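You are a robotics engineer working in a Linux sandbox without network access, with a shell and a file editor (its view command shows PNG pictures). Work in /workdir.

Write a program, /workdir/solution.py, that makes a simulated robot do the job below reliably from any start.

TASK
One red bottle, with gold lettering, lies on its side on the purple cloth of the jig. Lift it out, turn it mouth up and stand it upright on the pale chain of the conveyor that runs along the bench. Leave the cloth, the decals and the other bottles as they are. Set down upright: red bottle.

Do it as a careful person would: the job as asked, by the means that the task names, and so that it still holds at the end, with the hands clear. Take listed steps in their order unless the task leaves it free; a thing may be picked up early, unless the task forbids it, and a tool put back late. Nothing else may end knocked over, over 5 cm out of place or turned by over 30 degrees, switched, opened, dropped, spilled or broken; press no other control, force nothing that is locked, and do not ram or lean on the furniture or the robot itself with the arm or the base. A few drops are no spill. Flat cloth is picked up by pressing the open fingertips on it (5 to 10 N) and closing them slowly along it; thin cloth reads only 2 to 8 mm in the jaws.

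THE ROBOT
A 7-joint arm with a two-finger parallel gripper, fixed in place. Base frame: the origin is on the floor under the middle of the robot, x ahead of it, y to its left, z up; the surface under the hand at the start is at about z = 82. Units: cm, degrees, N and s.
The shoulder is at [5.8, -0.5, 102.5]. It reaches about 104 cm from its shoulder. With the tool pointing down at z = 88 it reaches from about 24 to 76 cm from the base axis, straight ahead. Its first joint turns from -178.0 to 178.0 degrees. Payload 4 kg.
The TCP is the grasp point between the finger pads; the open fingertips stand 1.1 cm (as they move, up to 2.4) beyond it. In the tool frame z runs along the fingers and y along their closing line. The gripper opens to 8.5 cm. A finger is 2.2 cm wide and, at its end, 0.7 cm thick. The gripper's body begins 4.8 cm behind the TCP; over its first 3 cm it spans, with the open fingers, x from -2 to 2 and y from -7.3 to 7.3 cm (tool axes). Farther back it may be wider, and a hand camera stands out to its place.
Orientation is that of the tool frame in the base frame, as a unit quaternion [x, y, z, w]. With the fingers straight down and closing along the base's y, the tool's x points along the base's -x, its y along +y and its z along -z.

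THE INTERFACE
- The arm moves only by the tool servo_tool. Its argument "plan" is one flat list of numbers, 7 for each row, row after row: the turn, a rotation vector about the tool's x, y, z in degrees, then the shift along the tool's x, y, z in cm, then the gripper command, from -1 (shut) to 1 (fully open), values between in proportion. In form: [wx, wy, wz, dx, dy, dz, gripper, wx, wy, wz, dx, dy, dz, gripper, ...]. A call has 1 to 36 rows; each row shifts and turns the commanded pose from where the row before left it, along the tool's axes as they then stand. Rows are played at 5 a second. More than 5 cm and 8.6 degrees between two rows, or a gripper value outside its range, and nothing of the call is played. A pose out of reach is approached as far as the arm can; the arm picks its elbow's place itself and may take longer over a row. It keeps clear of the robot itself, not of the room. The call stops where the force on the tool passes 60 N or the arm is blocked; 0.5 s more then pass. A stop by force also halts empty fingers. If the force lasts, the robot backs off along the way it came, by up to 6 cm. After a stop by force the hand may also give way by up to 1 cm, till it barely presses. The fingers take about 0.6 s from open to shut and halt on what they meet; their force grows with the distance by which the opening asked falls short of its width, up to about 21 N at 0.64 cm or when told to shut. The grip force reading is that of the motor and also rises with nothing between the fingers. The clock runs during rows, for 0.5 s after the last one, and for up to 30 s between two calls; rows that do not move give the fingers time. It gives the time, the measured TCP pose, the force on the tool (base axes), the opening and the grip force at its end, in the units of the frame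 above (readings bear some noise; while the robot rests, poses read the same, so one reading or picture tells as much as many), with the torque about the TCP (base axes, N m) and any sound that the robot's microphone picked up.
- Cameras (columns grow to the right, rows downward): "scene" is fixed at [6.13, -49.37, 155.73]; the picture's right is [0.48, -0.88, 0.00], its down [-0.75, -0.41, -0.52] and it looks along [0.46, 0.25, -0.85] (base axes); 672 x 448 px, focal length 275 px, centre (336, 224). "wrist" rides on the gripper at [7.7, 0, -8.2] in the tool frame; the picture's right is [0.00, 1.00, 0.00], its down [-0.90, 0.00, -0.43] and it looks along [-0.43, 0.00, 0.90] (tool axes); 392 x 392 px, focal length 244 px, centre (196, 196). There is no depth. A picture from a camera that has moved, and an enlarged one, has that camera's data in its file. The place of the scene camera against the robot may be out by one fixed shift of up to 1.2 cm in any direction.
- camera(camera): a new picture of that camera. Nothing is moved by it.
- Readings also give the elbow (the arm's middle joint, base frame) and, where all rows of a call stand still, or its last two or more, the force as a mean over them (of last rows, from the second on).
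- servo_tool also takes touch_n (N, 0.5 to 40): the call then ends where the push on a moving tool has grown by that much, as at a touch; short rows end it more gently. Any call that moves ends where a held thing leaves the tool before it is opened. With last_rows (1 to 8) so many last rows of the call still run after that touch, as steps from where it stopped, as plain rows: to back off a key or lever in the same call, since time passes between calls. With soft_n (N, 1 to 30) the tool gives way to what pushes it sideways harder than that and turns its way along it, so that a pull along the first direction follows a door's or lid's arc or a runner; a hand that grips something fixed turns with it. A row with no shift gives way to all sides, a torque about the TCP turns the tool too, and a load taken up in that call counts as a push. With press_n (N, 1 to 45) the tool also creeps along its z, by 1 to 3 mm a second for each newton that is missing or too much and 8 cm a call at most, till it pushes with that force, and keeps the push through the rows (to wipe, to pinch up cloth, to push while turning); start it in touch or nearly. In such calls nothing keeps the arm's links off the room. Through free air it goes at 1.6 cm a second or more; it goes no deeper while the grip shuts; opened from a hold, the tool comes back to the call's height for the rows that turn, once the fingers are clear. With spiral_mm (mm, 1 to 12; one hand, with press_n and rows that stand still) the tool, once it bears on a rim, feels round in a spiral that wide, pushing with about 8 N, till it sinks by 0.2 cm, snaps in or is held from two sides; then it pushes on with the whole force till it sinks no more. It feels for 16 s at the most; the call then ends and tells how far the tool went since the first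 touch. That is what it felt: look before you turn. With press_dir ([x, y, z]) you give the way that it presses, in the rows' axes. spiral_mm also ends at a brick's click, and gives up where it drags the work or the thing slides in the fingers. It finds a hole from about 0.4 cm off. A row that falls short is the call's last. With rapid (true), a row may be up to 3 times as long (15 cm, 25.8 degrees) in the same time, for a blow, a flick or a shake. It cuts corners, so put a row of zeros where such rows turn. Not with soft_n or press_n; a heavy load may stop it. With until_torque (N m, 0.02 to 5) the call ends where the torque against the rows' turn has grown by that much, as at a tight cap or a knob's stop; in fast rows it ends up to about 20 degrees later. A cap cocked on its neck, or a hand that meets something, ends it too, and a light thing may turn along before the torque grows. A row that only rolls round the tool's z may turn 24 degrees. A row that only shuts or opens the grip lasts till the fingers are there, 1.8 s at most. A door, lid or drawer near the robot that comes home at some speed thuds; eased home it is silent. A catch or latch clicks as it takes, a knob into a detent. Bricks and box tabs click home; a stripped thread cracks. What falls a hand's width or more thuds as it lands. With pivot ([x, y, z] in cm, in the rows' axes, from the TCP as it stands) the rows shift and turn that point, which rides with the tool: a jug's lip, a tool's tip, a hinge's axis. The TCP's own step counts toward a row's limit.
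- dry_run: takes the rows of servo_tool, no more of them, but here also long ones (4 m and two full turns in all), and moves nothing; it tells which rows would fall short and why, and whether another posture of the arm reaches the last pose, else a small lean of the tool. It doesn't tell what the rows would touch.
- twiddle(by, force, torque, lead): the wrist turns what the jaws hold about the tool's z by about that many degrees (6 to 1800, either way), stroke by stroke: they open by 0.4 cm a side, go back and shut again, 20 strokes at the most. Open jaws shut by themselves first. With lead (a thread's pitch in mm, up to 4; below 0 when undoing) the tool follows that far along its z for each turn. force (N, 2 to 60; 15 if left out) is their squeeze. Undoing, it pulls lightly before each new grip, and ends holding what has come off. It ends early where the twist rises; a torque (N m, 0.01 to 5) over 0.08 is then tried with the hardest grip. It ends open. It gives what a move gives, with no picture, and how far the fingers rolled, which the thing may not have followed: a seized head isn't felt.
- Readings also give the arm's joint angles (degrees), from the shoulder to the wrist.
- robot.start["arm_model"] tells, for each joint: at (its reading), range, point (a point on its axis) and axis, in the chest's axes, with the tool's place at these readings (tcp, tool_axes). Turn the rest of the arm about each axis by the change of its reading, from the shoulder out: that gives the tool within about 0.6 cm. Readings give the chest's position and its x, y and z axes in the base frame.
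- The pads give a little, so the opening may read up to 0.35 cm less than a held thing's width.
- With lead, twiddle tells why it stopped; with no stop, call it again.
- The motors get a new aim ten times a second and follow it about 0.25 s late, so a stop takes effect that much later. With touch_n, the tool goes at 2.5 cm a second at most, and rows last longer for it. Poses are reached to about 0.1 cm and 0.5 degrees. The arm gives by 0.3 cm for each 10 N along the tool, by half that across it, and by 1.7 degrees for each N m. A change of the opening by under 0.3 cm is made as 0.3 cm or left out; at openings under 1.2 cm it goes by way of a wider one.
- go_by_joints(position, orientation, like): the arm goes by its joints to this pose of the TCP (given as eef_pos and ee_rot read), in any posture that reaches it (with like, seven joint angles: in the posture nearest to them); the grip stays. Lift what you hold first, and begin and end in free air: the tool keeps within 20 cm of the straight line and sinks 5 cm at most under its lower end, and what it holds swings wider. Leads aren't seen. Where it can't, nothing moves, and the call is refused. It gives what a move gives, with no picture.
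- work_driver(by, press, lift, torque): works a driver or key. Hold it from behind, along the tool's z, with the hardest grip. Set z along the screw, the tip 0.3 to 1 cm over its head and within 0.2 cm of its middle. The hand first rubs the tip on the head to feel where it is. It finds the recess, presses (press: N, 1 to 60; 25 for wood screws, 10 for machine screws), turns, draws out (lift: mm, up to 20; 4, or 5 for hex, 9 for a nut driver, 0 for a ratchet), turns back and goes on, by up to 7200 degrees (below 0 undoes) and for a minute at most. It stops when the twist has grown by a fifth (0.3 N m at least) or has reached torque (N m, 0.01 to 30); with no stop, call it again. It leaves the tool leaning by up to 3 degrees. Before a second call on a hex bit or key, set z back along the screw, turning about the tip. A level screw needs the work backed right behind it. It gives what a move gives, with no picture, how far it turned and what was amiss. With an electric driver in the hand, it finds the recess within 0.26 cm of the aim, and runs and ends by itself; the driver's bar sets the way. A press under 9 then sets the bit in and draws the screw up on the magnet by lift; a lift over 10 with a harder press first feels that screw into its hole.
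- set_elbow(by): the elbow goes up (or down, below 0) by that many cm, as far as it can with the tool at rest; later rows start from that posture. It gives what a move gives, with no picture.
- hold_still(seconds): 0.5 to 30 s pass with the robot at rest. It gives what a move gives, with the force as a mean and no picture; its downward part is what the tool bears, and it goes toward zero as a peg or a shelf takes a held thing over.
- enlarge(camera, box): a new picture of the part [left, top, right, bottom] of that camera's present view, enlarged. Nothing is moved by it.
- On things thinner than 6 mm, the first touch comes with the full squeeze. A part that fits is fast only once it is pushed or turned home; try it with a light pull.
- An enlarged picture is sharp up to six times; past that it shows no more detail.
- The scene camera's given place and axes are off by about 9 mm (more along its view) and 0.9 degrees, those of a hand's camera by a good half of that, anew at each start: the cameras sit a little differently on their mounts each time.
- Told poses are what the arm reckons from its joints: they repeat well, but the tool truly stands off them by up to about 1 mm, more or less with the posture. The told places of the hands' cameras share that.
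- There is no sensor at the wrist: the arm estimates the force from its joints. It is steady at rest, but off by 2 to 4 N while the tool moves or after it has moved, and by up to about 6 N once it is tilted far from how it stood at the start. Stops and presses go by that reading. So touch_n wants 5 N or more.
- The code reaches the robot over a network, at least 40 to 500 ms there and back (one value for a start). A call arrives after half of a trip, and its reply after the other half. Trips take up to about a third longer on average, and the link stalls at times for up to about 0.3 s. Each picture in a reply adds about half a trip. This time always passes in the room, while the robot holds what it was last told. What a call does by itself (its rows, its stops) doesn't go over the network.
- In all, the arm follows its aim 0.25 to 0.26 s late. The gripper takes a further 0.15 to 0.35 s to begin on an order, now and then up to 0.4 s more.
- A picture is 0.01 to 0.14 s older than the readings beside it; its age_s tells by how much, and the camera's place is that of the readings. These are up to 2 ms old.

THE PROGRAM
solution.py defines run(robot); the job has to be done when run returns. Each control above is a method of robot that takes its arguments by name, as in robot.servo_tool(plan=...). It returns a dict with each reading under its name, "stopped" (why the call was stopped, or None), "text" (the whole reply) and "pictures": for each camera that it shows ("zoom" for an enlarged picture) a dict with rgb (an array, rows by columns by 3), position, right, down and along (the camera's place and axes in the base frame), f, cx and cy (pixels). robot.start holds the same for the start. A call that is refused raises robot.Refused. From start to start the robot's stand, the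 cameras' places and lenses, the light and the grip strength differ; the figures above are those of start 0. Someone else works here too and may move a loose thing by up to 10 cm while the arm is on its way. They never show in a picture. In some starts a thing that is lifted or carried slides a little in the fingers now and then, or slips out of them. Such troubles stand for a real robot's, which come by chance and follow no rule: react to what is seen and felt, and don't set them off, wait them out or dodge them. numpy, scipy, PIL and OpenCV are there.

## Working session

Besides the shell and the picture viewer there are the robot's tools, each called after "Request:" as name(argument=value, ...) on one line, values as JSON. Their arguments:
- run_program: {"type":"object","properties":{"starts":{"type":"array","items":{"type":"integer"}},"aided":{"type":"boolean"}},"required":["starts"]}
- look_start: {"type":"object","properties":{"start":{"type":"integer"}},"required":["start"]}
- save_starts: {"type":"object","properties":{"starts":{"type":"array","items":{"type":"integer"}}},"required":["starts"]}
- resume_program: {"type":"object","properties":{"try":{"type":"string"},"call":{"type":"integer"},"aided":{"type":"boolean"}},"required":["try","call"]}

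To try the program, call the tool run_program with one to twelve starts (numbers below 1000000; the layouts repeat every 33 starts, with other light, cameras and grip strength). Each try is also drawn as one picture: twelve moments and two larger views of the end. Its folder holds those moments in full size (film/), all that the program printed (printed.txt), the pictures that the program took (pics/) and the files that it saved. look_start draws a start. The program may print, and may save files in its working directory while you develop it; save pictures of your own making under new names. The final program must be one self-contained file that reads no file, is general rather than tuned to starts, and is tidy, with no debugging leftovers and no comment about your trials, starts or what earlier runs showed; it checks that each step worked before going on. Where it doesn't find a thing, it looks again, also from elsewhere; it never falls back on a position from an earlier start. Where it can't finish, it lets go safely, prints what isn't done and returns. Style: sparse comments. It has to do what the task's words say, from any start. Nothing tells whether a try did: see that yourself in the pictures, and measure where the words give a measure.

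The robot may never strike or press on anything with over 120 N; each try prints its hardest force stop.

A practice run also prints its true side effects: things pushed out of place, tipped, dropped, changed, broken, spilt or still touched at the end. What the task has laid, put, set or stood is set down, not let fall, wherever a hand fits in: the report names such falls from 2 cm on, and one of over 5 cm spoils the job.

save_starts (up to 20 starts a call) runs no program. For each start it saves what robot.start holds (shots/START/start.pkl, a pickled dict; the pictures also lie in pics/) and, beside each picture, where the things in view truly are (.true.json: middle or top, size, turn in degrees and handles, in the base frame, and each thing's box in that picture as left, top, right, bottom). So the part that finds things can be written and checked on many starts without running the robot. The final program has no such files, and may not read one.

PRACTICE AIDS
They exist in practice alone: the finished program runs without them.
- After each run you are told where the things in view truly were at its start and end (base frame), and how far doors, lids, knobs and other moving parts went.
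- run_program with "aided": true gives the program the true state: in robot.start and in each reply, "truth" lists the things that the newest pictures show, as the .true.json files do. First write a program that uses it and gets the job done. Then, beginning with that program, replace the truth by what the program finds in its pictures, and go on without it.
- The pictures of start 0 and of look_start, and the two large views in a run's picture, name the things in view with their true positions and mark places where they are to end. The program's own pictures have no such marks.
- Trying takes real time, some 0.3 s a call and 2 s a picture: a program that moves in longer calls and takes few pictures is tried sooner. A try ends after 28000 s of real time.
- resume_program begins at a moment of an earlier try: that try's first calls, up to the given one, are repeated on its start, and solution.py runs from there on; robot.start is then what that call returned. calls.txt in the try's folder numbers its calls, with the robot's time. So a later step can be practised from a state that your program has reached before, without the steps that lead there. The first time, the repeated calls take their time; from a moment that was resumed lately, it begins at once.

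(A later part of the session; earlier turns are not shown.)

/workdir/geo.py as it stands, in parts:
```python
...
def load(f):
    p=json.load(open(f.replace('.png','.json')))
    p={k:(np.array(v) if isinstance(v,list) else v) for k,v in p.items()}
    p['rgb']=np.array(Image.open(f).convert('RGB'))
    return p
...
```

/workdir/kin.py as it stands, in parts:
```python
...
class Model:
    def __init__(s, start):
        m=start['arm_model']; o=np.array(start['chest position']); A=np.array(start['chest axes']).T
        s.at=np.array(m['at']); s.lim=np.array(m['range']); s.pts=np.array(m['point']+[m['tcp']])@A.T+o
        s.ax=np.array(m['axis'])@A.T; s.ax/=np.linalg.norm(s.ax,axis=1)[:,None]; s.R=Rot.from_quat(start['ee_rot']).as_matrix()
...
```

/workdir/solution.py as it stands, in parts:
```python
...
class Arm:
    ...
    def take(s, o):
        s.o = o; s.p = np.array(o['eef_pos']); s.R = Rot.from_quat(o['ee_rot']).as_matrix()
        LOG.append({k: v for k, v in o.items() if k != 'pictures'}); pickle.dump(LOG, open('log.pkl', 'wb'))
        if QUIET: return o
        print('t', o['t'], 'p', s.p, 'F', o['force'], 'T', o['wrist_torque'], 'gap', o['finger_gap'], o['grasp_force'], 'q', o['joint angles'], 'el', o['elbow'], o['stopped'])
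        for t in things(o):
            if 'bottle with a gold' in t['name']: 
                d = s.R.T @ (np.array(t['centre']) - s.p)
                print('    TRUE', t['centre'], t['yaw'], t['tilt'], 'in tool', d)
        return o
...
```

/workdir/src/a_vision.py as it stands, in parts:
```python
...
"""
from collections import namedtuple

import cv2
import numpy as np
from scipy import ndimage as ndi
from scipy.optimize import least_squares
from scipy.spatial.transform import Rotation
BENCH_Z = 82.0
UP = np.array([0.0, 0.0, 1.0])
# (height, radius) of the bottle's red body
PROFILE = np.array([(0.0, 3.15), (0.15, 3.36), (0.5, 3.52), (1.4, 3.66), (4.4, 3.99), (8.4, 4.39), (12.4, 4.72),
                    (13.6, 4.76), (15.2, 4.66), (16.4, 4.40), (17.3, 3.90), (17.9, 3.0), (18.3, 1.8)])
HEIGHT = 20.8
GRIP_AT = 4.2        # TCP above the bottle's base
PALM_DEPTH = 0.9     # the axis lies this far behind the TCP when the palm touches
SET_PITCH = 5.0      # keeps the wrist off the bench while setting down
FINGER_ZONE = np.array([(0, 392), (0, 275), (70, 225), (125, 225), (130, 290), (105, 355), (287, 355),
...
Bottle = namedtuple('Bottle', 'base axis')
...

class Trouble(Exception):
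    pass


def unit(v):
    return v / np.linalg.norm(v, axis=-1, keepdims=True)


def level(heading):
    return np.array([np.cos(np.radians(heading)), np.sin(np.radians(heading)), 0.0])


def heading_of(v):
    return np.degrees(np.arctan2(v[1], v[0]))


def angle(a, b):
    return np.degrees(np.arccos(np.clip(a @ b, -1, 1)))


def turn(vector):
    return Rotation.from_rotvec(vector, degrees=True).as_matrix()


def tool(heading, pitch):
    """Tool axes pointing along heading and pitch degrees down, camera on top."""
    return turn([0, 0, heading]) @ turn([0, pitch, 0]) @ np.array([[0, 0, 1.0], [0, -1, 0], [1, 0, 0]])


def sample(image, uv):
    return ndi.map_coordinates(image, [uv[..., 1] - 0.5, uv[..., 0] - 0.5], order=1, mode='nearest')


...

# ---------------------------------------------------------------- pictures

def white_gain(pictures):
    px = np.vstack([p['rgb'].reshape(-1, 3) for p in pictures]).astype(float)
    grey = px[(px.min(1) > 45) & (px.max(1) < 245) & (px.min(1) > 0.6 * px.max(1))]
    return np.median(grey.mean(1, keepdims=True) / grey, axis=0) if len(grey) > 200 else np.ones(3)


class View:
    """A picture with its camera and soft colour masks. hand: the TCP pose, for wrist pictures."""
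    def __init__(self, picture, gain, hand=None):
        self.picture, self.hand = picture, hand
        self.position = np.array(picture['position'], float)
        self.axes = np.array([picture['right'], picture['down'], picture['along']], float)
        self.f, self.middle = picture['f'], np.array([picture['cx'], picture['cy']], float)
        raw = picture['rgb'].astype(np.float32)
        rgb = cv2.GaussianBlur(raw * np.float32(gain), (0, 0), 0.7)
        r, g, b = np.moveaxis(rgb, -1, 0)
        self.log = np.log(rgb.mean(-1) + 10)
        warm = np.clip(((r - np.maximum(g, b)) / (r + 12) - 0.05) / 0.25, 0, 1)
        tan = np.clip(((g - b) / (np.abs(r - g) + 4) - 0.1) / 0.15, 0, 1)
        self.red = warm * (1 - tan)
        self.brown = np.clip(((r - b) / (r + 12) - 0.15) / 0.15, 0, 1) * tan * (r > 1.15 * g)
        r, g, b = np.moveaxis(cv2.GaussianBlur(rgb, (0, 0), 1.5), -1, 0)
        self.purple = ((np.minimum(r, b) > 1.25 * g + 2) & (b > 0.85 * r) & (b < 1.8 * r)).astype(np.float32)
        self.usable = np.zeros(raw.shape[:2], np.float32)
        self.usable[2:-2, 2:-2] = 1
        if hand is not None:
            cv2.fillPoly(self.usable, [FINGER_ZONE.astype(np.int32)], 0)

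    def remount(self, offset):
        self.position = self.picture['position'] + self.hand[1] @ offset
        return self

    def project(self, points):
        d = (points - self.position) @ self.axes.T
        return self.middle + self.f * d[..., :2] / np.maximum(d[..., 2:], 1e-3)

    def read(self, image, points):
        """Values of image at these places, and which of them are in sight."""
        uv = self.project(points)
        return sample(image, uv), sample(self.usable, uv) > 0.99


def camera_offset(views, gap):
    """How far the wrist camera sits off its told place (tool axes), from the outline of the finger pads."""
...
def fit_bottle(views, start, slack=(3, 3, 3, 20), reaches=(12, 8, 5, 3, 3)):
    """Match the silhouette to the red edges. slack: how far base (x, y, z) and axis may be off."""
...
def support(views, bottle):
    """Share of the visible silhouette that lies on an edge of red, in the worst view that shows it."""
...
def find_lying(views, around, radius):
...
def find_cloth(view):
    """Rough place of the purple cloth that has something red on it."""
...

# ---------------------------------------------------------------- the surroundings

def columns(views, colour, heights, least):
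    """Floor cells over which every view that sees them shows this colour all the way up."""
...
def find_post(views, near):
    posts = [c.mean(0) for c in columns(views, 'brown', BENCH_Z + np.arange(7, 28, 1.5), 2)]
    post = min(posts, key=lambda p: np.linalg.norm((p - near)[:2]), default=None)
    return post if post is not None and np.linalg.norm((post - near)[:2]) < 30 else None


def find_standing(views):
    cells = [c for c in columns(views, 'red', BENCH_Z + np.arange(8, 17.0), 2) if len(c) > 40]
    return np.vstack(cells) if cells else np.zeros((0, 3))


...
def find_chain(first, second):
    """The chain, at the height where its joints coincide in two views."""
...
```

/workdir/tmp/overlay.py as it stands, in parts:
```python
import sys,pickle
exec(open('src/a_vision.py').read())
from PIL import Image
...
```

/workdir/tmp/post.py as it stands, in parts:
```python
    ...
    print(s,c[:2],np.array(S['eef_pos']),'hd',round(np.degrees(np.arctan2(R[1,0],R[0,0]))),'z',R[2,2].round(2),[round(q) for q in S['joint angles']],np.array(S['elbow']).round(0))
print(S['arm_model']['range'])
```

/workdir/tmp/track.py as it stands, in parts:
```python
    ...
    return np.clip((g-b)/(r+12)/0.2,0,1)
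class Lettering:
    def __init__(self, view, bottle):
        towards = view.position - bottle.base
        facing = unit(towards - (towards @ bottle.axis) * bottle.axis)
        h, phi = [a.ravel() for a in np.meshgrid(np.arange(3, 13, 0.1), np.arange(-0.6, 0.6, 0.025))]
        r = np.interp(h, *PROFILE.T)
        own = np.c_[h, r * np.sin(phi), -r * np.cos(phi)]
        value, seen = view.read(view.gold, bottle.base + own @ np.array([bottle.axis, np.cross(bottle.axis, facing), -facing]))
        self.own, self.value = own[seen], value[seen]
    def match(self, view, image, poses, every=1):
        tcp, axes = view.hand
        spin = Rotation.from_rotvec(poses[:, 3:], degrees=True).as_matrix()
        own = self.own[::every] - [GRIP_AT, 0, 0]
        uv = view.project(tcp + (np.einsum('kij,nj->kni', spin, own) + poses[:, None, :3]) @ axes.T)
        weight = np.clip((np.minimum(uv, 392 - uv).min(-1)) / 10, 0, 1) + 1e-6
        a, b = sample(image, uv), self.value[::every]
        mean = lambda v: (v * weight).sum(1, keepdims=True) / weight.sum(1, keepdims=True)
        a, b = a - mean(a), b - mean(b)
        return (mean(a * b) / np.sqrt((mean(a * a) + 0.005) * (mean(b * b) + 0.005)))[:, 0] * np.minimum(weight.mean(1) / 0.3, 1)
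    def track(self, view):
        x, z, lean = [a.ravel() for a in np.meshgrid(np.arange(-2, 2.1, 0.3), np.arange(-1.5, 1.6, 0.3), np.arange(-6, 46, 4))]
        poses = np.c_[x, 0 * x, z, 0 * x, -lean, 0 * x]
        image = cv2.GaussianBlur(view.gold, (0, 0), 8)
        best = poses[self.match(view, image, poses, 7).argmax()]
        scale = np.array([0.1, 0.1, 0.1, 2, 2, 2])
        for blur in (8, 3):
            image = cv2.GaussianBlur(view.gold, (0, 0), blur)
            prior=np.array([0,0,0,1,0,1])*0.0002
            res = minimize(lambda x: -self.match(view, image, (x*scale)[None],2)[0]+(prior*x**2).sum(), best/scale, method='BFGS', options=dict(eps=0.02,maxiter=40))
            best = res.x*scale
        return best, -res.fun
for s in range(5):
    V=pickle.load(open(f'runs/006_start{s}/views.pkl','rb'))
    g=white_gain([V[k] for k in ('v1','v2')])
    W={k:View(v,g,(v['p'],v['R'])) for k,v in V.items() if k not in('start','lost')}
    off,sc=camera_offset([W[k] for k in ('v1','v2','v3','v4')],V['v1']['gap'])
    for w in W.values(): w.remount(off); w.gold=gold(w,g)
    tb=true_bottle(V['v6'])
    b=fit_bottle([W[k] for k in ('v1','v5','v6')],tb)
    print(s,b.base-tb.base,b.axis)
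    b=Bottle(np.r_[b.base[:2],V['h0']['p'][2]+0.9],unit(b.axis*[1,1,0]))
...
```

```bash
cd /workdir; python - <<'E'
s=open('src/a_vision.py').read()
s=s.replace("from scipy.optimize import least_squares","from scipy.optimize import least_squares, minimize")
s=s.replace("""PROFILE = np.array([(0.0, 3.15), (0.15, 3.36), (0.5, 3.52), (1.4, 3.66), (4.4, 3.99), (8.4, 4.39), (12.4, 4.72),
                    (13.6, 4.76), (15.2, 4.66), (16.4, 4.40), (17.3, 3.90), (17.9, 3.0), (18.3, 1.8)])
HEIGHT = 20.8
""","""PROFILE = np.array([(-0.07, 3.2), (0.1, 3.42), (0.5, 3.54), (1.4, 3.63), (4.4, 3.90), (8.4, 4.26), (12.4, 4.59),
                    (13.6, 4.66), (15.2, 4.70), (16.4, 4.52), (17.3, 4.0), (17.9, 3.1), (18.3, 1.85)])
HEIGHT = 20.8
FOOT = 3.35          # radius of the rim that it stands on
TRAVEL_Z = BENCH_Z + HEIGHT + 7.5
""")
s=s.replace("""        r, g, b = np.moveaxis(cv2.GaussianBlur(rgb, (0, 0), 1.5), -1, 0)
""","""        self.gold = np.clip((g - b) / (r + 12) / 0.2, 0, 1)
        r, g, b = np.moveaxis(cv2.GaussianBlur(rgb, (0, 0), 1.5), -1, 0)
""")
s=s.replace("""def find_standing(views):
    cells = [c for c in columns(views, 'red', BENCH_Z + np.arange(8, 17.0), 2) if len(c) > 40]
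    return np.vstack(cells) if cells else np.zeros((0, 3))
""","""def find_standing(views):
    cells = [c for c in columns(views, 'red', BENCH_Z + np.arange(8, 17.0), 1) if len(c) > 40]
    return np.vstack(cells) if cells else np.zeros((0, 3))
""")
s=s.replace("""# ---------------------------------------------------------------- the surroundings
""",'''class Lettering:
    """The gold print as one view showed it; it tells the bottle's pose when that fills the picture."""

    def __init__(self, view, bottle):
        towards = view.position - bottle.base
        away = -unit(towards - (towards @ bottle.axis) * bottle.axis)
        h, phi = [a.ravel() for a in np.meshgrid(np.arange(3, 13, 0.1), np.arange(-0.6, 0.6, 0.025))]
        r = np.interp(h, *PROFILE.T)
        own = np.c_[h, r * np.sin(phi), -r * np.cos(phi)]
        gold, seen = view.read(view.gold, bottle.base + own @ [bottle.axis, np.cross(away, bottle.axis), away])
        self.points, self.gold = own[seen] - [GRIP_AT, 0, 0], gold[seen]

    def match(self, view, image, poses, every):
        """Correlation with image for poses (shift, turn) in the tool's frame."""
        tcp, axes = view.hand
        points = np.einsum('kij,nj->kni', turn(poses[:, 3:]), self.points[::every]) + poses[:, None, :3]
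        uv = view.project(tcp + points @ axes.T)
        weight = np.clip(np.minimum(uv, len(image) - uv).min(-1) / 10, 1e-6, 1)

        def mean(values):
            return (values * weight).sum(1, keepdims=True) / weight.sum(1, keepdims=True)

        a, b = [v - mean(v) for v in (sample(image, uv), self.gold[::every])]
        score = mean(a * b) / np.sqrt((mean(a * a) + 0.005) * (mean(b * b) + 0.005))
        return score[:, 0] * np.minimum(weight.mean(1) / 0.3, 1)

    def find(self, view):
        if self.gold.sum() < 200:
            return None
        x, z, lean = [a.ravel() for a in np.meshgrid(np.arange(-2, 2.1, 0.3), np.arange(-1.5, 1.6, 0.3),
                                                     np.arange(-6, 46, 4))]
        poses = np.c_[x, 0 * x, z, 0 * x, -lean, 0 * x]
        images = [cv2.GaussianBlur(view.gold, (0, 0), blur) for blur in (8, 3)]
        scale = np.array([0.1, 0.1, 0.1, 2, 2, 2])
        x = poses[self.match(view, images[0], poses, 7).argmax()] / scale
        for image in images:
            fit = minimize(lambda x: 2e-4 * (x[3] ** 2 + x[5] ** 2) - self.match(view, image, (x * scale)[None], 2)[0],
                           x, method='BFGS', options=dict(eps=0.02, maxiter=40))
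            x = fit.x
        tcp, axes = view.hand
        shift, axis = axes @ (x * scale)[:3], axes @ turn((x * scale)[3:])[:, 0]
        return Bottle(tcp + shift - GRIP_AT * axis, axis) if -fit.fun > 0.72 else None


# ---------------------------------------------------------------- the surroundings
''')
open('src/a_vision.py','w').write(s)
E
cat > src/b_task.py <<'E'


def choose_spot(chain, post, standing, side):
    """The place on the chain, beside the post, with the widest free lane for the level hand."""
    along = side * chain.along
    ahead = (standing - chain.centre) @ chain.across
    standing = standing[(ahead > -42) & (ahead < 8)]
    offsets = np.arange(8, 30, 0.5)
    room = np.minimum(offsets - POST_RADIUS, 14)
    if len(standing):
        room = np.minimum(room, np.abs(((standing - post) @ along)[:, None] - offsets).min(0))
    if room.max() < 8.5:
        raise Trouble('there is no free way to the chain')
    return chain.centre + ((post - chain.centre) @ along + offsets[room.argmax()]) * along


# ---------------------------------------------------------------- the arm

class Arm:
    def __init__(self, robot):
        self.robot, self.grip, self.holding = robot, 1.0, False
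        self.tcp = self.axes = self.gap = None
        self.note(robot.start)
        self.shoulder = np.array(robot.start['chest position']) + np.array(robot.start['chest axes']).T @ \
            robot.start['arm_model']['point'][0]

    def note(self, reply):
        """Take the readings; returns why the call was stopped, if it was."""
        self.tcp = np.array(reply['eef_pos'], float)
        self.axes = Rotation.from_quat(reply['ee_rot']).as_matrix()
        self.gap = reply['finger_gap']
        if self.holding and self.gap < 6.5:
            self.holding = False
            raise Retry('the bottle slipped out of the fingers')
        return reply.get('stopped')

    def bearing(self, point):
        return heading_of(point - self.shoulder)

    def polar(self, radius, bearing, z):
        return at_height(self.shoulder + radius * level(bearing), z)

    def play(self, poses, **options):
        plan, (p, r) = [], (self.tcp, self.axes)
        for to_p, to_r in poses:
            plan += [*turn_between(r, to_r), *(r.T @ (to_p - p)), self.grip]
            p, r = to_p, to_r
        return self.note(self.robot.servo_tool(plan=[float(v) for v in plan], **options))

    def follow(self, way, step=3.0, spin=6.0, **options):
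        poses, (p, r) = [], (self.tcp, self.axes)
        for to_p, to_r in way:
            w = turn_between(r, to_r)
            count = int(max(np.linalg.norm(to_p - p) / step, np.linalg.norm(w) / spin)) + 1
            poses += [(p + k * (to_p - p), r @ turn(k * w)) for k in np.arange(1, count + 1) / count]
            p, r = to_p, to_r
        for first in range(0, len(poses), 36):
            stopped = self.play(poses[first:first + 36], **options)
            if stopped:
                return stopped
        return None

    def is_at(self, point, axes, within=1.0):
        return np.linalg.norm(self.tcp - point) < within and np.linalg.norm(turn_between(self.axes, axes)) < 4

    def move(self, way, **options):
        stopped = self.follow(way, **options)
        if not stopped and not self.is_at(*way[-1]):
            stopped = self.follow(way[-1:], **options)
        if not self.is_at(*way[-1]):
            raise Trouble(f'the arm did not get where it was sent ({stopped or "out of reach"})')

    def feel(self, point, step, force):
        """Go straight to point, or only as far as a touch. True if it touched."""
        return bool(self.follow([(point, self.axes)], step=step, touch_n=force))

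    def swing(self, point, heading, pitch):
        """Go by the joints, to a posture with the elbow on top."""
        axes = tool(heading, pitch)
        bearing = self.bearing(point - WRIST * axes[:, 2])
        like = [bearing, 0, 0, 100, 0, pitch, (heading - bearing + 180) % 360 - 180]
        self.note(self.robot.go_by_joints(position=point.tolist(), like=[float(q) for q in like],
                                          orientation=Rotation.from_matrix(axes).as_quat().tolist()))
        self.move([(point, axes)])

    def jaws(self, grip):
        self.grip, self.holding = grip, False
        self.play([(self.tcp, self.axes)] * 5)


# ---------------------------------------------------------------- the job

class Job:
    def __init__(self, robot):
        self.robot, self.arm = robot, Arm(robot)
        self.gain, self.offset = None, np.zeros(3)
        self.side = self.post = self.chain = self.spot = self.lettering = None
        self.trail = []

    def look(self):
        picture = self.robot.camera(camera='wrist')['pictures']['wrist']
        if self.gain is None:
            self.gain = white_gain([picture, self.robot.start['pictures']['wrist']])
        return View(picture, self.gain, (self.arm.tcp, self.arm.axes)).remount(self.offset)

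    def look_from(self, radius, bearing, z, heading, pitch):
        self.arm.swing(self.arm.polar(radius, bearing, z), heading, pitch)
        return self.look()

    def draw_in(self):
        arm = self.arm
        arm.move([(at_height(arm.tcp, max(arm.tcp[2], TRAVEL_Z - 2)), arm.axes),
                  (arm.polar(33, arm.bearing(arm.tcp), TRAVEL_Z + 3), arm.axes)])

    def find_target(self):
        """The bottle on the purple cloth, and the wrist view that shows it."""
        picture = self.robot.start['pictures']['scene']
        hint = find_cloth(View(picture, white_gain([picture])))
        bearings = [] if hint is None else [self.arm.bearing(hint) + more for more in (0, 12, -12)]
        for bearing in bearings + [-75, -45, -15, 15, 45, 75]:
            self.side = 1 if bearing < 0 else -1
            view = self.look_from(32, bearing + 15 * self.side, TRAVEL_Z + 6, bearing, 50)
            cloth = find_cloth(view)
            bottle = None if cloth is None else find_lying([view], cloth, 22)
            if bottle:
                return bottle, view
        raise Trouble('no red bottle was found on a purple cloth')

    def survey(self):
        """Find the bottle, the jig's post, the other bottles and the chain."""
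        arm = self.arm
        self.draw_in()
        bottle, view = self.find_target()
        views, side, bearing = [view], self.side, arm.bearing(bottle.base)
        for aside, ahead in ((48, 18), (32, 8), (60, 10)):
            views.append(self.look_from(36, bearing + aside * side, TRAVEL_Z + 6, bearing + ahead * side, 52))
            self.post = find_post(views, bottle.base + HEIGHT * bottle.axis)
            if self.post is not None:
                break
        else:
            raise Trouble("the jig's post, which the arm has to pass, was not made out")
        bearing = arm.bearing(self.post)
        for aside, pitch in ((20, 41), (24, 48), (35, 35), (50, 45)):
            pair = [self.look_from(radius, bearing + aside * side, z, bearing + (aside + 18) * side, pitch)
                    for radius, z in ((48, TRAVEL_Z + 4), (61, TRAVEL_Z))]
            views += pair
            offset, sharpness = camera_offset(views, arm.gap)
            self.offset = offset if sharpness > 0.3 else np.zeros(3)
            self.chain = find_chain(*[view.remount(self.offset) for view in pair])
            if self.chain:
                break
        else:
            raise Trouble("the conveyor's chain was not found")
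        views = [view.remount(self.offset) for view in views]
        self.spot = choose_spot(self.chain, self.post, find_standing(views), side)
        arm.swing(arm.polar(34, arm.bearing(arm.tcp), TRAVEL_Z + 4), heading_of(self.chain.across), 70)
        return bottle

    def lookout(self, bottle):
        """A pose above the bottle's base, on the side that faces the robot."""
        heading = heading_of(bottle.axis)
        aside = level(heading + 90) * np.sign(level(heading + 90) @ (self.arm.shoulder - bottle.base))
        return bottle.base + 8 * aside + 16 * UP, heading, 70

    def locate(self, bottle):
        """Come to hover over the bottle's base once two fresh views agree on where it lies."""
        arm = self.arm
        point, heading, pitch = self.lookout(bottle)
        arm.swing(at_height(point, TRAVEL_Z), heading, pitch)
        for _ in range(5):
            point, heading, pitch = self.lookout(bottle)
            arm.move([(point, tool(heading, pitch))])
            views = [self.look()]
            seen = find_lying(views, bottle.base + 9 * bottle.axis, 16)
            if seen is None:
                raise Retry('the bottle is not where it was seen')
            moved = np.linalg.norm(seen.base - bottle.base) > 4 or angle(seen.axis, bottle.axis) > 20
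            bottle = seen
            if not moved:
                arm.move([(bottle.base + 1.8 * bottle.axis + 9 * UP, over(bottle))])
                views.append(self.look())
                bottle = fit_bottle(views, bottle, slack=(3, 3, 3, 5))
                if support(views, bottle) > 0.6:
                    self.lettering = Lettering(views[-1], bottle)
                    return bottle
                bottle = seen
        raise Retry('the views of the bottle do not agree')

    def in_hand(self):
        return self.lettering.find(self.look())

    def grasp(self, bottle):
        """Straddle the narrow base, slide up to where it fills the jaws, seat the palm and shut."""
        arm = self.arm
        axes = over(bottle)

        def place(height, depth):
            return bottle.base + height * bottle.axis + depth * axes[:, 2]

        arm.move([(place(1.8, -7), axes)])
        for point in (place(1.8, -0.3), place(GRIP_AT, -0.3)):
            for _ in range(2):
                if not arm.is_at(point, axes, 0.4):
                    arm.feel(point, 0.4, 8)
            if not arm.is_at(point, axes, 0.6):
                raise Retry('the fingers met something beside the bottle')
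        for _ in range(3):
            touched = arm.feel(place(GRIP_AT, PALM_DEPTH + 1.5), 0.15, 6)
            seen = self.in_hand()
            if seen is None or (arm.tcp - seen.base - GRIP_AT * seen.axis) @ axes[:, 2] > PALM_DEPTH - 0.45:
                break
        if not touched:
            raise Retry('the palm did not meet the bottle')
        arm.jaws(-1)
        if abs(arm.gap - GRIP_GAP) > 0.25:
            raise Retry('the grip is not at the right height on the bottle')
        arm.holding = True

    def carry(self, way, **options):
        for pose in way:
            self.trail.append((self.arm.tcp, self.arm.axes))
            self.arm.move([pose], **options)

    def bring(self):
        """Lift the bottle, turn it mouth up and bring it over the chain."""
        arm, across = self.arm, self.chain.across
        start, axes = arm.tcp, arm.axes
        heading = heading_of(axes[:, 0])
        back = -level(heading)
        self.trail = []
        self.carry([(start + back + 5 * UP, axes)], step=0.7)
        self.carry([(start + 4 * back + 11.5 * UP, tool(heading, 55)),
                    (at_height(start + 2.5 * back, TRAVEL_Z - 1), tool(heading, 15))], spin=4)
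        upright = tool(heading_of(across), SET_PITCH)
        entry = self.spot + ((start - self.spot) @ across + 2) * across
        self.carry([(at_height(entry, TRAVEL_Z), upright), (at_height(self.spot, TRAVEL_Z), upright)], spin=4)
        arm.note(self.robot.set_elbow(by=20))
        self.carry([(self.spot + 12 * UP, upright)], step=2)

    def lean(self, bottle):
        """Degrees by which the bottle leans away from the hand."""
        return np.degrees(np.arctan2(bottle.axis @ self.chain.across, bottle.axis[2]))

    def set_down(self):
        """Land the far rim of the base, then draw the hand back until the bottle stands flat."""
        arm, across = self.arm, self.chain.across
        axes = tool(heading_of(across), SET_PITCH)
        for _ in range(3):
            bottle = self.in_hand()
            if bottle is None:
                axis = axes @ turn([0, -DROOP, 0])[:, 0]
                bottle = Bottle(arm.tcp - PALM_DEPTH * axes[:, 2] - GRIP_AT * axis, axis)
            if self.lean(bottle) > 42:
                raise Retry('the bottle has turned too far in the fingers')
            rim = bottle.base + FOOT * unit(across - (across @ bottle.axis) * bottle.axis)
            landing = arm.tcp + self.spot + (FOOT + 0.3) * across - rim
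            if arm.is_at(landing + 2 * UP, axes, 0.6):
                break
            arm.move([(landing + 2 * UP, axes)], step=1.5)
        for _ in range(4):
            touched = arm.feel(landing - 2 * UP, 0.2, 7)
            if arm.tcp[2] < landing[2] + 1:
                break
        if not touched or arm.tcp[2] > landing[2] + 1.5:
            raise Trouble('the bottle did not meet the chain where it should')
        for attempt in range(5):
            bottle = self.in_hand()
            if attempt and (bottle is None or abs(self.lean(bottle)) < SET_PITCH + 3):
                return
            drag = 2.5 if bottle is None else 0.2 + np.radians(max(self.lean(bottle) - SET_PITCH, 0)) * (GRIP_AT + 1.8)
            poses = [(arm.tcp - k * drag * across, axes) for k in np.linspace(0, 1, int(drag / 0.15) + 3)]
            arm.play(poses + poses[-1:] * 5, press_n=10, press_dir=(axes.T @ -UP).tolist())
        raise Trouble('the bottle would not come upright')

    def release(self):
        """Open, back away and check that the bottle stands on the chain."""
        arm, across = self.arm, self.chain.across
        bottle = Bottle(at_height(arm.tcp - 0.5 * across, self.spot[2]), UP)
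        arm.jaws(1)
        self.trail = []
        arm.move([(arm.tcp - 8 * arm.axes[:, 2], arm.axes)], step=0.7)
        views = [self.look()]
        arm.move([(at_height(arm.tcp - 9 * across, TRAVEL_Z), tool(heading_of(across), 15))])
        views.append(self.look())
        bottle = fit_bottle(views, bottle, slack=(2, 2, 1, 5))
        off = bottle.base - self.spot
        if support(views, bottle) < 0.45 or angle(bottle.axis, UP) > 8 or abs(off[2]) > 2 or abs(off @ across) > 2.8:
            raise Trouble('the bottle is not seen standing on the chain')

    def let_go(self):
        """Lay a held bottle back where it came from, open the hand and raise it."""
        arm = self.arm
        if arm.holding and self.trail:
            if len(self.trail) > 1:
                arm.follow(self.trail[:0:-1], spin=4)
            point, axes = self.trail[0]
            arm.follow([(point - axes[:, 0], axes)], step=0.3, spin=2, touch_n=10)
        self.trail = []
        arm.jaws(1)
        arm.follow([(arm.tcp - 9 * arm.axes[:, 2], arm.axes)], step=1)

    def do(self):
        bottle = self.survey()
        for _ in range(6):
            try:
                bottle = self.locate(bottle)
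                self.grasp(bottle)
                self.bring()
                self.set_down()
                return self.release()
            except Retry as trouble:
                print(f'Starting over: {trouble}.')
                self.let_go()
                point, heading, pitch = self.lookout(bottle)
                self.arm.move([(point, tool(heading, pitch))])
        raise Trouble('no secure hold on the bottle was found')


def run(robot):
    job = Job(robot)
    try:
        job.do()
        print('Done: the red bottle stands upright on the chain.')
    except (Trouble, robot.Refused) as trouble:
        print(f'Not done: the red bottle is not standing on the chain, because {trouble}.')
        with suppress(Trouble, robot.Refused):
            job.let_go()
E
python - <<'E'
s=open('/workdir/src/a_vision.py').read()
s=s.replace("from collections import namedtuple\n","from collections import namedtuple\nfrom contextlib import suppress\n")
s=s.replace("""SET_PITCH = 5.0 ""","""GRIP_GAP = 7.88      # opening of the jaws there
DROOP = 7.0          # the held bottle sags by about this angle
WRIST = 31.0         # from the TCP back to the wrist
POST_RADIUS = 2.5
SET_PITCH = 5.0 """)
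s=s.replace("""class Trouble(Exception):
    pass
""","""class Trouble(Exception):
    pass


class Retry(Trouble):
    pass
""")
s=s.replace("""def sample(image""",'''def over(bottle):
    """Tool axes for taking a lying bottle from above."""
    return tool(heading_of(bottle.axis), angle(bottle.axis, UP))


def turn_between(a, b):
    return Rotation.from_matrix(a.T @ b).as_rotvec(degrees=True)


def at_height(point, z):
    return np.array([point[0], point[1], z], float)


def sample(image''')
open('/workdir/src/a_vision.py','w').write(s)
E
cat > src/z_dev.py <<'E'


import pickle, traceback
_run = run
class _Rec:
    def __init__(s, robot):
        s._r = robot; s.start = robot.start; s.Refused = robot.Refused; s.log = [('start', {}, robot.start)]
    def __getattr__(s, name):
        def f(**kw):
            try: o = getattr(s._r, name)(**kw)
            except s._r.Refused as e:
                s.log.append((name, kw, {'refused': str(e)})); raise
            s.log.append((name, kw, o if name == 'camera' else {k: v for k, v in o.items() if k != 'pictures'}))
            return o
        return f
def run(robot):
    rec = _Rec(robot)
    try: _run(rec)
    except Exception: traceback.print_exc(file=__import__('sys').stdout)
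    pickle.dump(rec.log, open('rec.pkl', 'wb'))
E
cat > build.sh <<'E'
cd /workdir; cat src/a_vision.py src/b_task.py > solution.py
if [ "$1" = dev ]; then cat src/z_dev.py >> solution.py; fi
python -m pyflakes solution.py 2>/dev/null; python -c "import ast;ast.parse(open('/workdir/solution.py').read())"
E
sh build.sh dev
cat > tmp/cloth.py <<'E'
exec(open('src/a_vision.py').read())
import pickle,json,glob
for s in list(range(35))+[38,49,71]:
    S=pickle.load(open(f'shots/{s}/start.pkl','rb'))
    T=json.load(open(glob.glob(f'shots/{s}/pics/*scene.true.json')[0]))
    T=T['things'] if isinstance(T,dict) else T
    c=[t['centre'] for t in T if 'bottle with a gold' in t['name']][0]
    p=S['pictures']['scene']; h=find_cloth(View(p,white_gain([p])))
    print(s,None if h is None else (h-c)[:2].round(0),white_gain([S['pictures']['wrist']]).round(2),end=' | ')
print(S['arm_model']['point'], S['chest position'])
for s in range(5):
    V=pickle.load(open(f'runs/006_start{s}/views.pkl','rb')); v=V['v1']
    print(find_cloth(View(v,white_gain([v,V['start']['pictures']['wrist']]),(v['p'],v['R']))))
E
python tmp/cloth.py; python tmp/track.py | grep -v "h[0157] "
```

```text
0 [-12.  -1.] [1.03 1.   0.98] | 1 [-11.  -1.] [1.03 1.   0.98] | 2 [-10.  -0.] [1.01 0.99 1.01] | 3 [-11.  -4.] [1.   0.98 1.02] | 4 [-13.   2.] [1.06 1.   0.95] | 5 [-9. -2.] [0.99 1.   1.01] | 6 [-11.  -1.] [0.99 1.   1.01] | 7 [-11.  -2.] [0.97 0.99 1.04] | 8 [-10.   1.] [0.99 0.99 1.02] | 9 [-11.   4.] [1.1  0.98 0.94] | 10 [-11.  -1.] [0.99 0.98 1.03] | 11 [-11.  -5.] [1.02 1.   0.98] | 12 [-10.   1.] [1.01 1.   0.99] | 13 [-10.  -0.] [0.99 0.99 1.02] | 14 [-11.  -0.] [0.97 1.   1.03] | 15 [-13.  -0.] [0.95 1.01 1.04] | 16 [-10.  -1.] [1.03 0.98 0.99] | 17 [-12.  -2.] [1.01 0.99 1.01] | 18 [-10.  -3.] [1.03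 0.99 0.98] | 19 [-12.   2.] [0.99 1.01 1.  ] | 20 [-10.  -1.] [1.   1.01 0.99] | 21 [-11.  -1.] [0.98 1.   1.02] | 22 [-11.  -2.] [1.05 1.01 0.95] | 23 [-12.  -1.] [1.   0.99 1.01] | 24 [-13.   2.] [1.04 0.99 0.98] | 25 [-13.   1.] [0.99 0.99 1.02] | 26 [-11.   5.] [0.99 0.99 1.03] | 27 [-12.  -3.] [1.03 0.99 0.98] | 28 [-11.  -5.] [1.03 1.01 0.96] | 29 [-11.   3.] [1.02 0.99 0.99] | 30 [-11.  -4.] [1.07 1.   0.94] | 31 [-10.  -1.] [1.01 0.99 1.  ] | 32 [-16.  -2.] [1.01 1.   0.99] | 33 [-12.   7.] [1.01 0.98 1.01] | 34 [-11.  -1.] [1.04 1.01 0.95] | 38 [-11.  -2.] [1.09 1.01 0.92] | 49 [-12.   2.] [0.99 1.01 1.  ] | 71 [-11.  -3.] [1.   1.01 0.99] | [[6.0, 0.0, -12.84], [5.49, -0.16, 0.0], [7.04, -7.21, 19.77], [9.83, -14.11, 39.46], [8.91, -34.76, 36.7], [8.14, -45.24, 35.35], [8.17, -45.28, 18.6]] [-0.0, 0.0, 102.49]
[ 21. -46.  85.]
[ 16. -57.  85.]
[ 17. -52.  85.]
[ 22. -46.  85.]
[ 17. -55.  85.]
0 [ 0.03 -0.11 -0.06] [ 1.   -0.01  0.  ]
   h2 [-0.03  0.04 -0.84  0.45 -7.54 -0.07] 0.96 tilt 97.8 97 dc [-0.09  0.02  0.06] 0.59
   h3 [ 0.06  0.04 -0.96  0.64 -6.86  0.16] 0.96 tilt 21.7 22 dc [ 0.06  0.04 -0.06] 0.77
   h4 [-0.09  0.08 -0.99  0.48 -7.76  0.04] 0.96 tilt 13.1 12 dc [-0.13  0.12 -0.01] 0.66
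   h6 [-0.1   0.03 -0.78  0.83  1.31  0.41] 0.89 tilt 4.7 4 dc [-0.08  0.17  0.04] 0.62
1 [ 0.07 -0.13 -0.13] [ 1.   -0.02  0.02]
   h2 [-0.61  0.09  4.62 -0.31 -7.33  0.43] 0.93 tilt 96.7 89 dc [-0.53  0.21  0.31] 0.54
2 [0.09 0.06 0.05] [ 1.   -0.03 -0.  ]
   h2 [ 0.06  0.02 -0.92  0.7  -6.04  0.17] 0.95 tilt 96.0 96 dc [0.01 0.03 0.05] 0.72
   h3 [  0.22  -0.06  -0.63   3.68 -15.66   0.66] 0.94 tilt 30.7 31 dc [0.01 0.05 0.01] 0.67
   h4 [  0.24   0.25  -0.43   3.63 -15.51   0.85] 0.95 tilt 20.7 22 dc [0.06 0.35 0.05] 0.64
   h6 [  0.14   0.09  -0.71   6.31 -17.7    1.43] 0.96 tilt 22.9 22 dc [-0.14  0.13  0.  ] 0.59
3 [-0.1  -0.05  0.06] [ 1.   -0.02 -0.03]
   h2 [ 0.08  0.03 -0.85  0.81 -7.84  0.33] 0.95 tilt 98.3 98 dc [0.02 0.02 0.07] 0.93
   h3 [ 0.04  0.04 -0.89  1.01 -8.38  0.51] 0.96 tilt 22.9 22 dc [-0.07  0.08  0.02] 0.7
   h4 [ 0.    0.02 -0.96  1.   -9.53  0.33] 0.96 tilt 14.5 13 dc [-0.15  0.05  0.1 ] 0.75
   h6 [ 0.1   0.02 -0.67  0.93  2.29  0.49] 0.95 tilt 3.9 4 dc [-0.06  0.11  0.05] 0.64
4 [-0.07 -0.06 -0.09] [ 1.   -0.01  0.01]
   h2 [ 0.03  0.03 -0.87  0.96 -6.63 -0.44] 0.97 tilt 96.6 96 dc [-0.01  0.04  0.01] 0.55
   h3 [-0.05  0.06 -1.03  1.17 -7.13 -0.4 ] 0.96 tilt 21.8 21 dc [-0.09  0.03  0.07] 0.63
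   h4 [ 0.01  0.04 -0.91  1.24 -6.43 -0.38] 0.96 tilt 11.3 11 dc [-0.14  0.03  0.08] 0.69
   h6 [-0.13  0.01 -0.76  1.13  1.8  -0.04] 0.89 tilt 3.2 2 dc [-0.21 -0.01  0.11] 0.68
```

Request:
run_program(starts=[1,2,5], aided=true)

```text
start 1: the program ran to its end; ended at 6 s after 4 calls; force stops 0; side effects: none; picture: runs/008_start1/film.png
truly, at the start (base frame, cm): red bottle with a gold name middle [25.7, -60.7, 88.5], turned -91.0 degrees; conveyor chain middle [73.5, -26.5, 84.4], turned -90.0 degrees; banded red bottle middle [20.3, -29.9, 92.4], turned 88.0 degrees; banded red bottle middle [27.5, -23.3, 92.4], turned 82.0 degrees; laser switch middle [33.5, -56.9, 130.3], turned to 25.0 degrees (shut -25.0, open 25.0); purple cloth middle [19.2, -61.3, 84.3], its own corners [[11.8, -53.6, 81.4], [10.2, -67.9, 82.2], [26.3, -69.9, 82.7], [28.3, -54.2, 83.4]], 85% lying open; red bottle with a crooked band middle [40.8, -26.9, 92.4], turned -150.0 degrees; square gold decal middle [38.5, -39.3, 82.7], its own corners [[37.7, -37.2, 82.9], [36.4, -40.1, 82.6], [39.4, -41.4, 82.5], [40.7, -38.5, 82.8]], 100% lying open; square gold decal middle [39.1, -37.4, 82.9], its own corners [[38.1, -35.4, 83.3], [37.1, -38.4, 82.7], [40.2, -39.3, 82.6], [41.1, -36.3, 83.1]], 100% lying open; square gold decal middle [42.3, -39.0, 82.7], its own corners [[40.6, -37.5, 82.9], [40.8, -40.7, 82.6], [44.0, -40.5, 82.6], [43.8, -37.3, 82.9]], 100% lying open; gold name decal middle [43.0, -52.9, 82.5], its own corners [[37.9, -51.8, 82.4], [38.4, -55.3, 82.5], [48.1, -54.0, 82.5], [47.6, -50.4, 82.5]], 100% lying open; clear film sheet middle [46.4, -37.7, 83.0], its own corners [[37.2, -31.0, 84.2], [37.2, -44.7, 82.5], [55.0, -43.6, 82.5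], [56.2, -31.4, 84.1]], 100% lying open; gold name decal middle [41.1, -60.9, 82.5], its own corners [[36.4, -58.5, 82.5], [36.0, -62.0, 82.9], [45.6, -63.3, 82.6], [46.2, -59.8, 82.5]], 100% lying open; clear film sheet middle [47.2, -40.8, 82.8], its own corners [[38.6, -34.0, 83.6], [37.1, -48.3, 82.5], [56.2, -47.8, 82.5], [56.8, -33.3, 83.7]], 100% lying open; tray liner middle [46.9, -50.6, 82.4], its own corners [[38.0, -41.0, 82.4], [38.0, -59.6, 82.4], [55.5, -60.6, 82.4], [55.9, -41.0, 82.4]], 100% lying open; tray liner middle [46.9, -50.8, 82.4], its own corners [[37.0, -41.0, 82.4], [37.0, -60.0, 82.4], [56.5, -61.0, 82.4], [56.9, -41.0, 82.4]], 100% lying open
truly, at the end (base frame, cm): red bottle with a gold name middle [25.7, -60.7, 88.5], turned -91.0 degrees; conveyor chain middle [73.5, -26.5, 84.4], turned -90.0 degrees; banded red bottle middle [20.3, -29.9, 92.4], turned 88.0 degrees; laser switch middle [33.5, -56.9, 130.3], turned to 25.0 degrees (shut -25.0, open 25.0); banded red bottle middle [27.5, -23.3, 92.4], turned 82.0 degrees; red bottle with a crooked band middle [40.8, -26.9, 92.4], turned -150.0 degrees
truly, parts that move: laser switch turns from -25 (shut) to 25 (open) degrees: 25 at the start, 25 to 25 on the way, 25 at the end
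Not done: the red bottle is not standing on the chain, because it found no way there; nothing moved.

start 2: the program ran to its end; ended at 7 s after 4 calls; force stops 0; side effects: none; picture: runs/008_start2/film.png
truly, at the start (base frame, cm): red bottle with a gold name middle [25.7, -55.7, 88.5], turned -91.0 degrees; conveyor chain middle [73.5, -21.5, 84.4], turned -90.0 degrees; red bottle with a crooked band middle [40.8, -21.9, 92.4], turned -150.0 degrees; banded red bottle middle [45.0, -10.5, 92.4], turned -80.0 degrees; banded red bottle middle [27.5, -18.3, 92.4], turned 82.0 degrees; banded red bottle middle [55.5, -12.0, 92.4], turned -110.0 degrees; banded red bottle middle [20.3, -24.9, 92.4], turned 88.0 degrees; square gold decal middle [39.1, -32.4, 82.9], its own corners [[38.1, -30.4, 83.3], [37.1, -33.4, 82.7], [40.2, -34.3, 82.6], [41.1, -31.3, 83.1]], 100% lying open; clear film sheet middle [46.4, -32.7, 83.0], its own corners [[37.2, -26.0, 84.2], [37.2, -39.7, 82.5], [55.0, -38.6, 82.5], [56.2, -26.4, 84.1]], 100% lying open; square gold decal middle [42.3, -34.0, 82.7], its own corners [[40.6, -32.5, 82.9], [40.8, -35.7, 82.6], [44.0, -35.5, 82.6], [43.8, -32.3, 82.9]], 100% lying open; square gold decal middle [38.5, -34.3, 82.7], its own corners [[37.7, -32.2, 82.9], [36.4, -35.1, 82.6], [39.4, -36.4, 82.5], [40.7, -33.5, 82.8]], 100% lying open; square gold decal middle [49.0, -34.8, 82.6], its own corners [[47.8, -32.9, 82.8], [47.1, -36.0, 82.6], [50.2, -36.7, 82.5], [50.9, -33.6, 82.7]], 100% lying open; clear film sheet middle [47.2, -35.8, 82.8], its own corners [[38.6, -29.0, 83.6], [37.1, -43.3, 82.5], [56.2, -42.8, 82.5], [56.8, -28.3, 83.7]], 100% lying open; square gold decal middle [55.1, -33.0, 82.8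], its own corners [[53.6, -31.3, 83.1], [53.4, -34.4, 82.6], [56.6, -34.6, 82.6], [56.8, -31.5, 83.0]], 100% lying open; gold name decal middle [47.6, 2.8, 82.0], its own corners [[42.6, 4.3, 82.0], [42.8, 0.7, 82.0], [52.6, 1.2, 82.0], [52.4, 4.8, 82.0]], 100% lying open; emergency stop middle [61.1, 6.2, 90.9], slid to 0.0 (shut 0.0, open 0.9)
truly, at the end (base frame, cm): red bottle with a gold name middle [25.7, -55.7, 88.5], turned -91.0 degrees; conveyor chain middle [73.5, -21.5, 84.4], turned -90.0 degrees; banded red bottle middle [27.5, -18.3, 92.4], turned 82.0 degrees; red bottle with a crooked band middle [40.8, -21.9, 92.4], turned -150.0 degrees; banded red bottle middle [45.0, -10.5, 92.4], turned -80.0 degrees; banded red bottle middle [20.3, -24.9, 92.4], turned 88.0 degrees; banded red bottle middle [55.5, -12.0, 92.4], turned -110.0 degrees; laser switch middle [33.5, -51.9, 130.3], turned to 25.0 degrees (shut -25.0, open 25.0); laser cord middle [47.4, -49.9, 139.8]; square gold decal middle [39.1, -32.4, 82.9], its own corners [[38.1, -30.4, 83.3], [37.1, -33.4, 82.7], [40.2, -34.3, 82.6], [41.1, -31.3, 83.1]], 100% lying open; square gold decal middle [38.5, -34.3, 82.7], its own corners [[37.7, -32.2, 82.9], [36.4, -35.1, 82.6], [39.4, -36.4, 82.5], [40.7, -33.5, 82.8]], 100% lying open; clear film sheet middle [46.4, -32.7, 83.0], its own corners [[37.2, -26.0, 84.2], [37.2, -39.7, 82.5], [55.0, -38.6, 82.5], [56.2, -26.4, 84.1]], 100% lying open; square gold decal middle [42.3, -34.0, 82.7], its own corners [[40.6, -32.5, 82.9], [40.8, -35.7, 82.6], [44.0, -35.5, 82.6], [43.8, -32.3, 82.9]], 100% lying open
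truly, parts that move: emergency stop slides from 0 (shut) to 9 (open) mm: 0 at the start, 0 to 0 on the way, 0 at the end; laser switch turns from -25 (shut) to 25 (open) degrees: 25 at the start, 25 to 25 on the way, 25 at the end
Not done: the red bottle is not standing on the chain, because it found no way there; nothing moved.

start 5: the program ran to its end; ended at 6 s after 4 calls; force stops 0; side effects: none; picture: runs/008_start5/film.png
truly, at the start (base frame, cm): red bottle with a gold name middle [25.7, -55.7, 88.5], turned -91.0 degrees; conveyor chain middle [73.5, -21.5, 84.4], turned -90.0 degrees; banded red bottle middle [45.0, -10.5, 92.4], turned -80.0 degrees; banded red bottle middle [55.5, -12.0, 92.4], turned -110.0 degrees; emergency stop middle [61.1, 6.2, 90.9], slid to 0.0 (shut 0.0, open 0.9); red stop key middle [61.1, 11.6, 89.3], slid to -0.0 (shut 0.0, open 0.6); gold name decal middle [47.6, 2.8, 82.0], its own corners [[42.6, 4.3, 82.0], [42.8, 0.7, 82.0], [52.6, 1.2, 82.0], [52.4, 4.8, 82.0]], 100% lying open; red bottle with a crooked band middle [40.8, -21.9, 92.4], turned -150.0 degrees; green start key middle [61.1, 15.4, 89.3], slid to -0.0 (shut 0.0, open 0.6); film with spare decals middle [47.8, 11.5, 82.0], its own corners [[41.1, 23.5, 82.0], [41.0, -0.5, 82.0], [54.5, -0.5, 82.0], [54.6, 23.5, 82.0]], 100% lying open; gold band decal middle [47.6, 14.5, 82.0], its own corners [[46.3, 22.0, 82.0], [46.3, 7.0, 82.0], [48.9, 7.0, 82.0], [48.9, 22.0, 82.0]], 100% lying open; gold band decal middle [43.3, 14.5, 82.0], its own corners [[41.7, 21.9, 82.0], [42.3, 7.0, 82.0], [44.9, 7.0, 82.0], [44.3, 22.0, 82.0]], 100% lying open; flaked band decal middle [51.9, 14.5, 82.0], its own corners [[50.9, 22.0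, 82.0], [50.3, 7.0, 82.0], [52.9, 6.9, 82.0], [53.5, 21.9, 82.0]], 100% lying open; speed dial middle [61.1, 19.7, 89.0], turned to 90.0 degrees (shut 0.0, open 180.0); banded red bottle middle [27.5, -18.3, 92.4], turned 82.0 degrees; conveyor main switch middle [61.1, 24.3, 89.0], turned to 90.0 degrees (shut 0.0, open 90.0)
truly, at the end (base frame, cm): red bottle with a gold name middle [25.7, -55.7, 88.5], turned -91.0 degrees; conveyor chain middle [73.5, -21.5, 84.4], turned -90.0 degrees; banded red bottle middle [45.0, -10.5, 92.4], turned -80.0 degrees; banded red bottle middle [55.5, -12.0, 92.4], turned -110.0 degrees; banded red bottle middle [27.5, -18.3, 92.4], turned 82.0 degrees; red bottle with a crooked band middle [40.8, -21.9, 92.4], turned -150.0 degrees; emergency stop middle [61.1, 6.2, 90.9], slid to 0.0 (shut 0.0, open 0.9); gold name decal middle [47.6, 2.8, 82.0], its own corners [[42.6, 4.3, 82.0], [42.8, 0.7, 82.0], [52.6, 1.2, 82.0], [52.4, 4.8, 82.0]], 100% lying open; red stop key middle [61.1, 11.6, 89.3], slid to -0.0 (shut 0.0, open 0.6); green start key middle [61.1, 15.4, 89.3], slid to -0.0 (shut 0.0, open 0.6); film with spare decals middle [47.8, 11.5, 82.0], its own corners [[41.1, 23.5, 82.0], [41.0, -0.5, 82.0], [54.5, -0.5, 82.0], [54.6, 23.5, 82.0]], 100% lying open; gold band decal middle [43.3, 14.5, 82.0], its own corners [[41.7, 21.9, 82.0], [42.3, 7.0, 82.0], [44.9, 7.0, 82.0], [44.3, 22.0, 82.0]], 100% lying open; gold band decal middle [47.6, 14.5, 82.0], its own corners [[46.3, 22.0, 82.0], [46.3, 7.0, 82.0], [48.9, 7.0, 82.0], [48.9, 22.0, 82.0]], 100% lying open; banded red bottle middle [20.3, -24.9, 92.4], turned 88.0 degrees; speed dial middle [61.1, 19.7, 89.0], turned to 90.0 degrees (shut 0.0, open 180.0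); flaked band decal middle [51.9, 14.5, 82.0], its own corners [[50.9, 22.0, 82.0], [50.3, 7.0, 82.0], [52.9, 6.9, 82.0], [53.5, 21.9, 82.0]], 100% lying open
truly, parts that move: emergency stop slides from 0 (shut) to 9 (open) mm: 0 at the start, 0 to 0 on the way, 0 at the end; red stop key slides from 0 (shut) to 6 (open) mm: -0 at the start, -0 to -0 on the way, -0 at the end; green start key slides from 0 (shut) to 6 (open) mm: -0 at the start, -0 to -0 on the way, -0 at the end; speed dial turns from 0 (shut) to 180 (open) degrees: 90 at the start, 90 to 90 on the way, 90 at the end; conveyor main switch turns from 0 (shut) to 90 (open) degrees: 90 at the start, 90 to 90 on the way, 90 at the end
Not done: the red bottle is not standing on the chain, because it found no way there; nothing moved.
```

```bash
cd /workdir; cat src/a_vision.py src/b_task.py > solution.py; cat >> solution.py <<'E'

class Model:
    def __init__(s, start):
        m=start['arm_model']; o=np.array(start['chest position']); A=np.array(start['chest axes']).T
        s.at=np.array(m['at']); s.pts=np.array(m['point']+[m['tcp']])@A.T+o
        s.ax=unit(np.array(m['axis'])@A.T); s.R=Rotation.from_quat(start['ee_rot']).as_matrix()
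    def fk(s,q):
        T=turn(s.ax*(q-s.at)[:,None]); R=np.eye(3); P=[s.pts[0]]
        for i in range(7):
            R=R@T[i]; P.append(P[-1]+R@(s.pts[i+1]-s.pts[i]))
        return np.array(P),R@s.R
    def ik(s,p,R,q0,q3=0):
        def f(q):
            P,Q=s.fk(q); return np.r_[P[-1]-p,turn_between(Q,R),.3*(q[2]-q3)]
        return least_squares(f,q0).x
def run(robot):
    np.set_printoptions(precision=0,suppress=True)
    job=Job(robot); arm=job.arm; M=Model(robot.start); job.draw_in()
    def t(name,r,az,z,h,pitch,mode):
        p=arm.polar(r,az,z); R=tool(h,pitch); b=arm.bearing(p-31*R[:,2])
        like=np.array([b,0,0,100,0,pitch,h-b]); q=M.ik(p,R,like)
        kw={} if mode=='none' else dict(like=[float(x) for x in (q if mode=='ik' else like)])
        try:
            o=robot.go_by_joints(position=p.tolist(),orientation=Rotation.from_matrix(R).as_quat().tolist(),**kw); arm.note(o)
            print(name,mode,'ok',q,np.array(o['joint angles']),o['t'],np.array(o['elbow']),o['stopped'])
        except robot.Refused as e: print(name,mode,'refused',q,e)
    t('down',33,-55,114,-55,90,'rough'); t('down',33,-55,114,-55,90,'ik')
    t('A',32,-55,116,-70,50,'rough'); t('A',32,-55,116,-70,50,'ik')
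    t('A2',38,-50,116,-70,55,'ik')
    t('B',36,-22,116,-52,52,'ik')
    t('C',48,-37,114,-19,41,'ik')
    t('D',61,-37,110,-19,41,'ik')
    t('E',34,-37,114,0,70,'ik')
E
```

```text
(no output)
```

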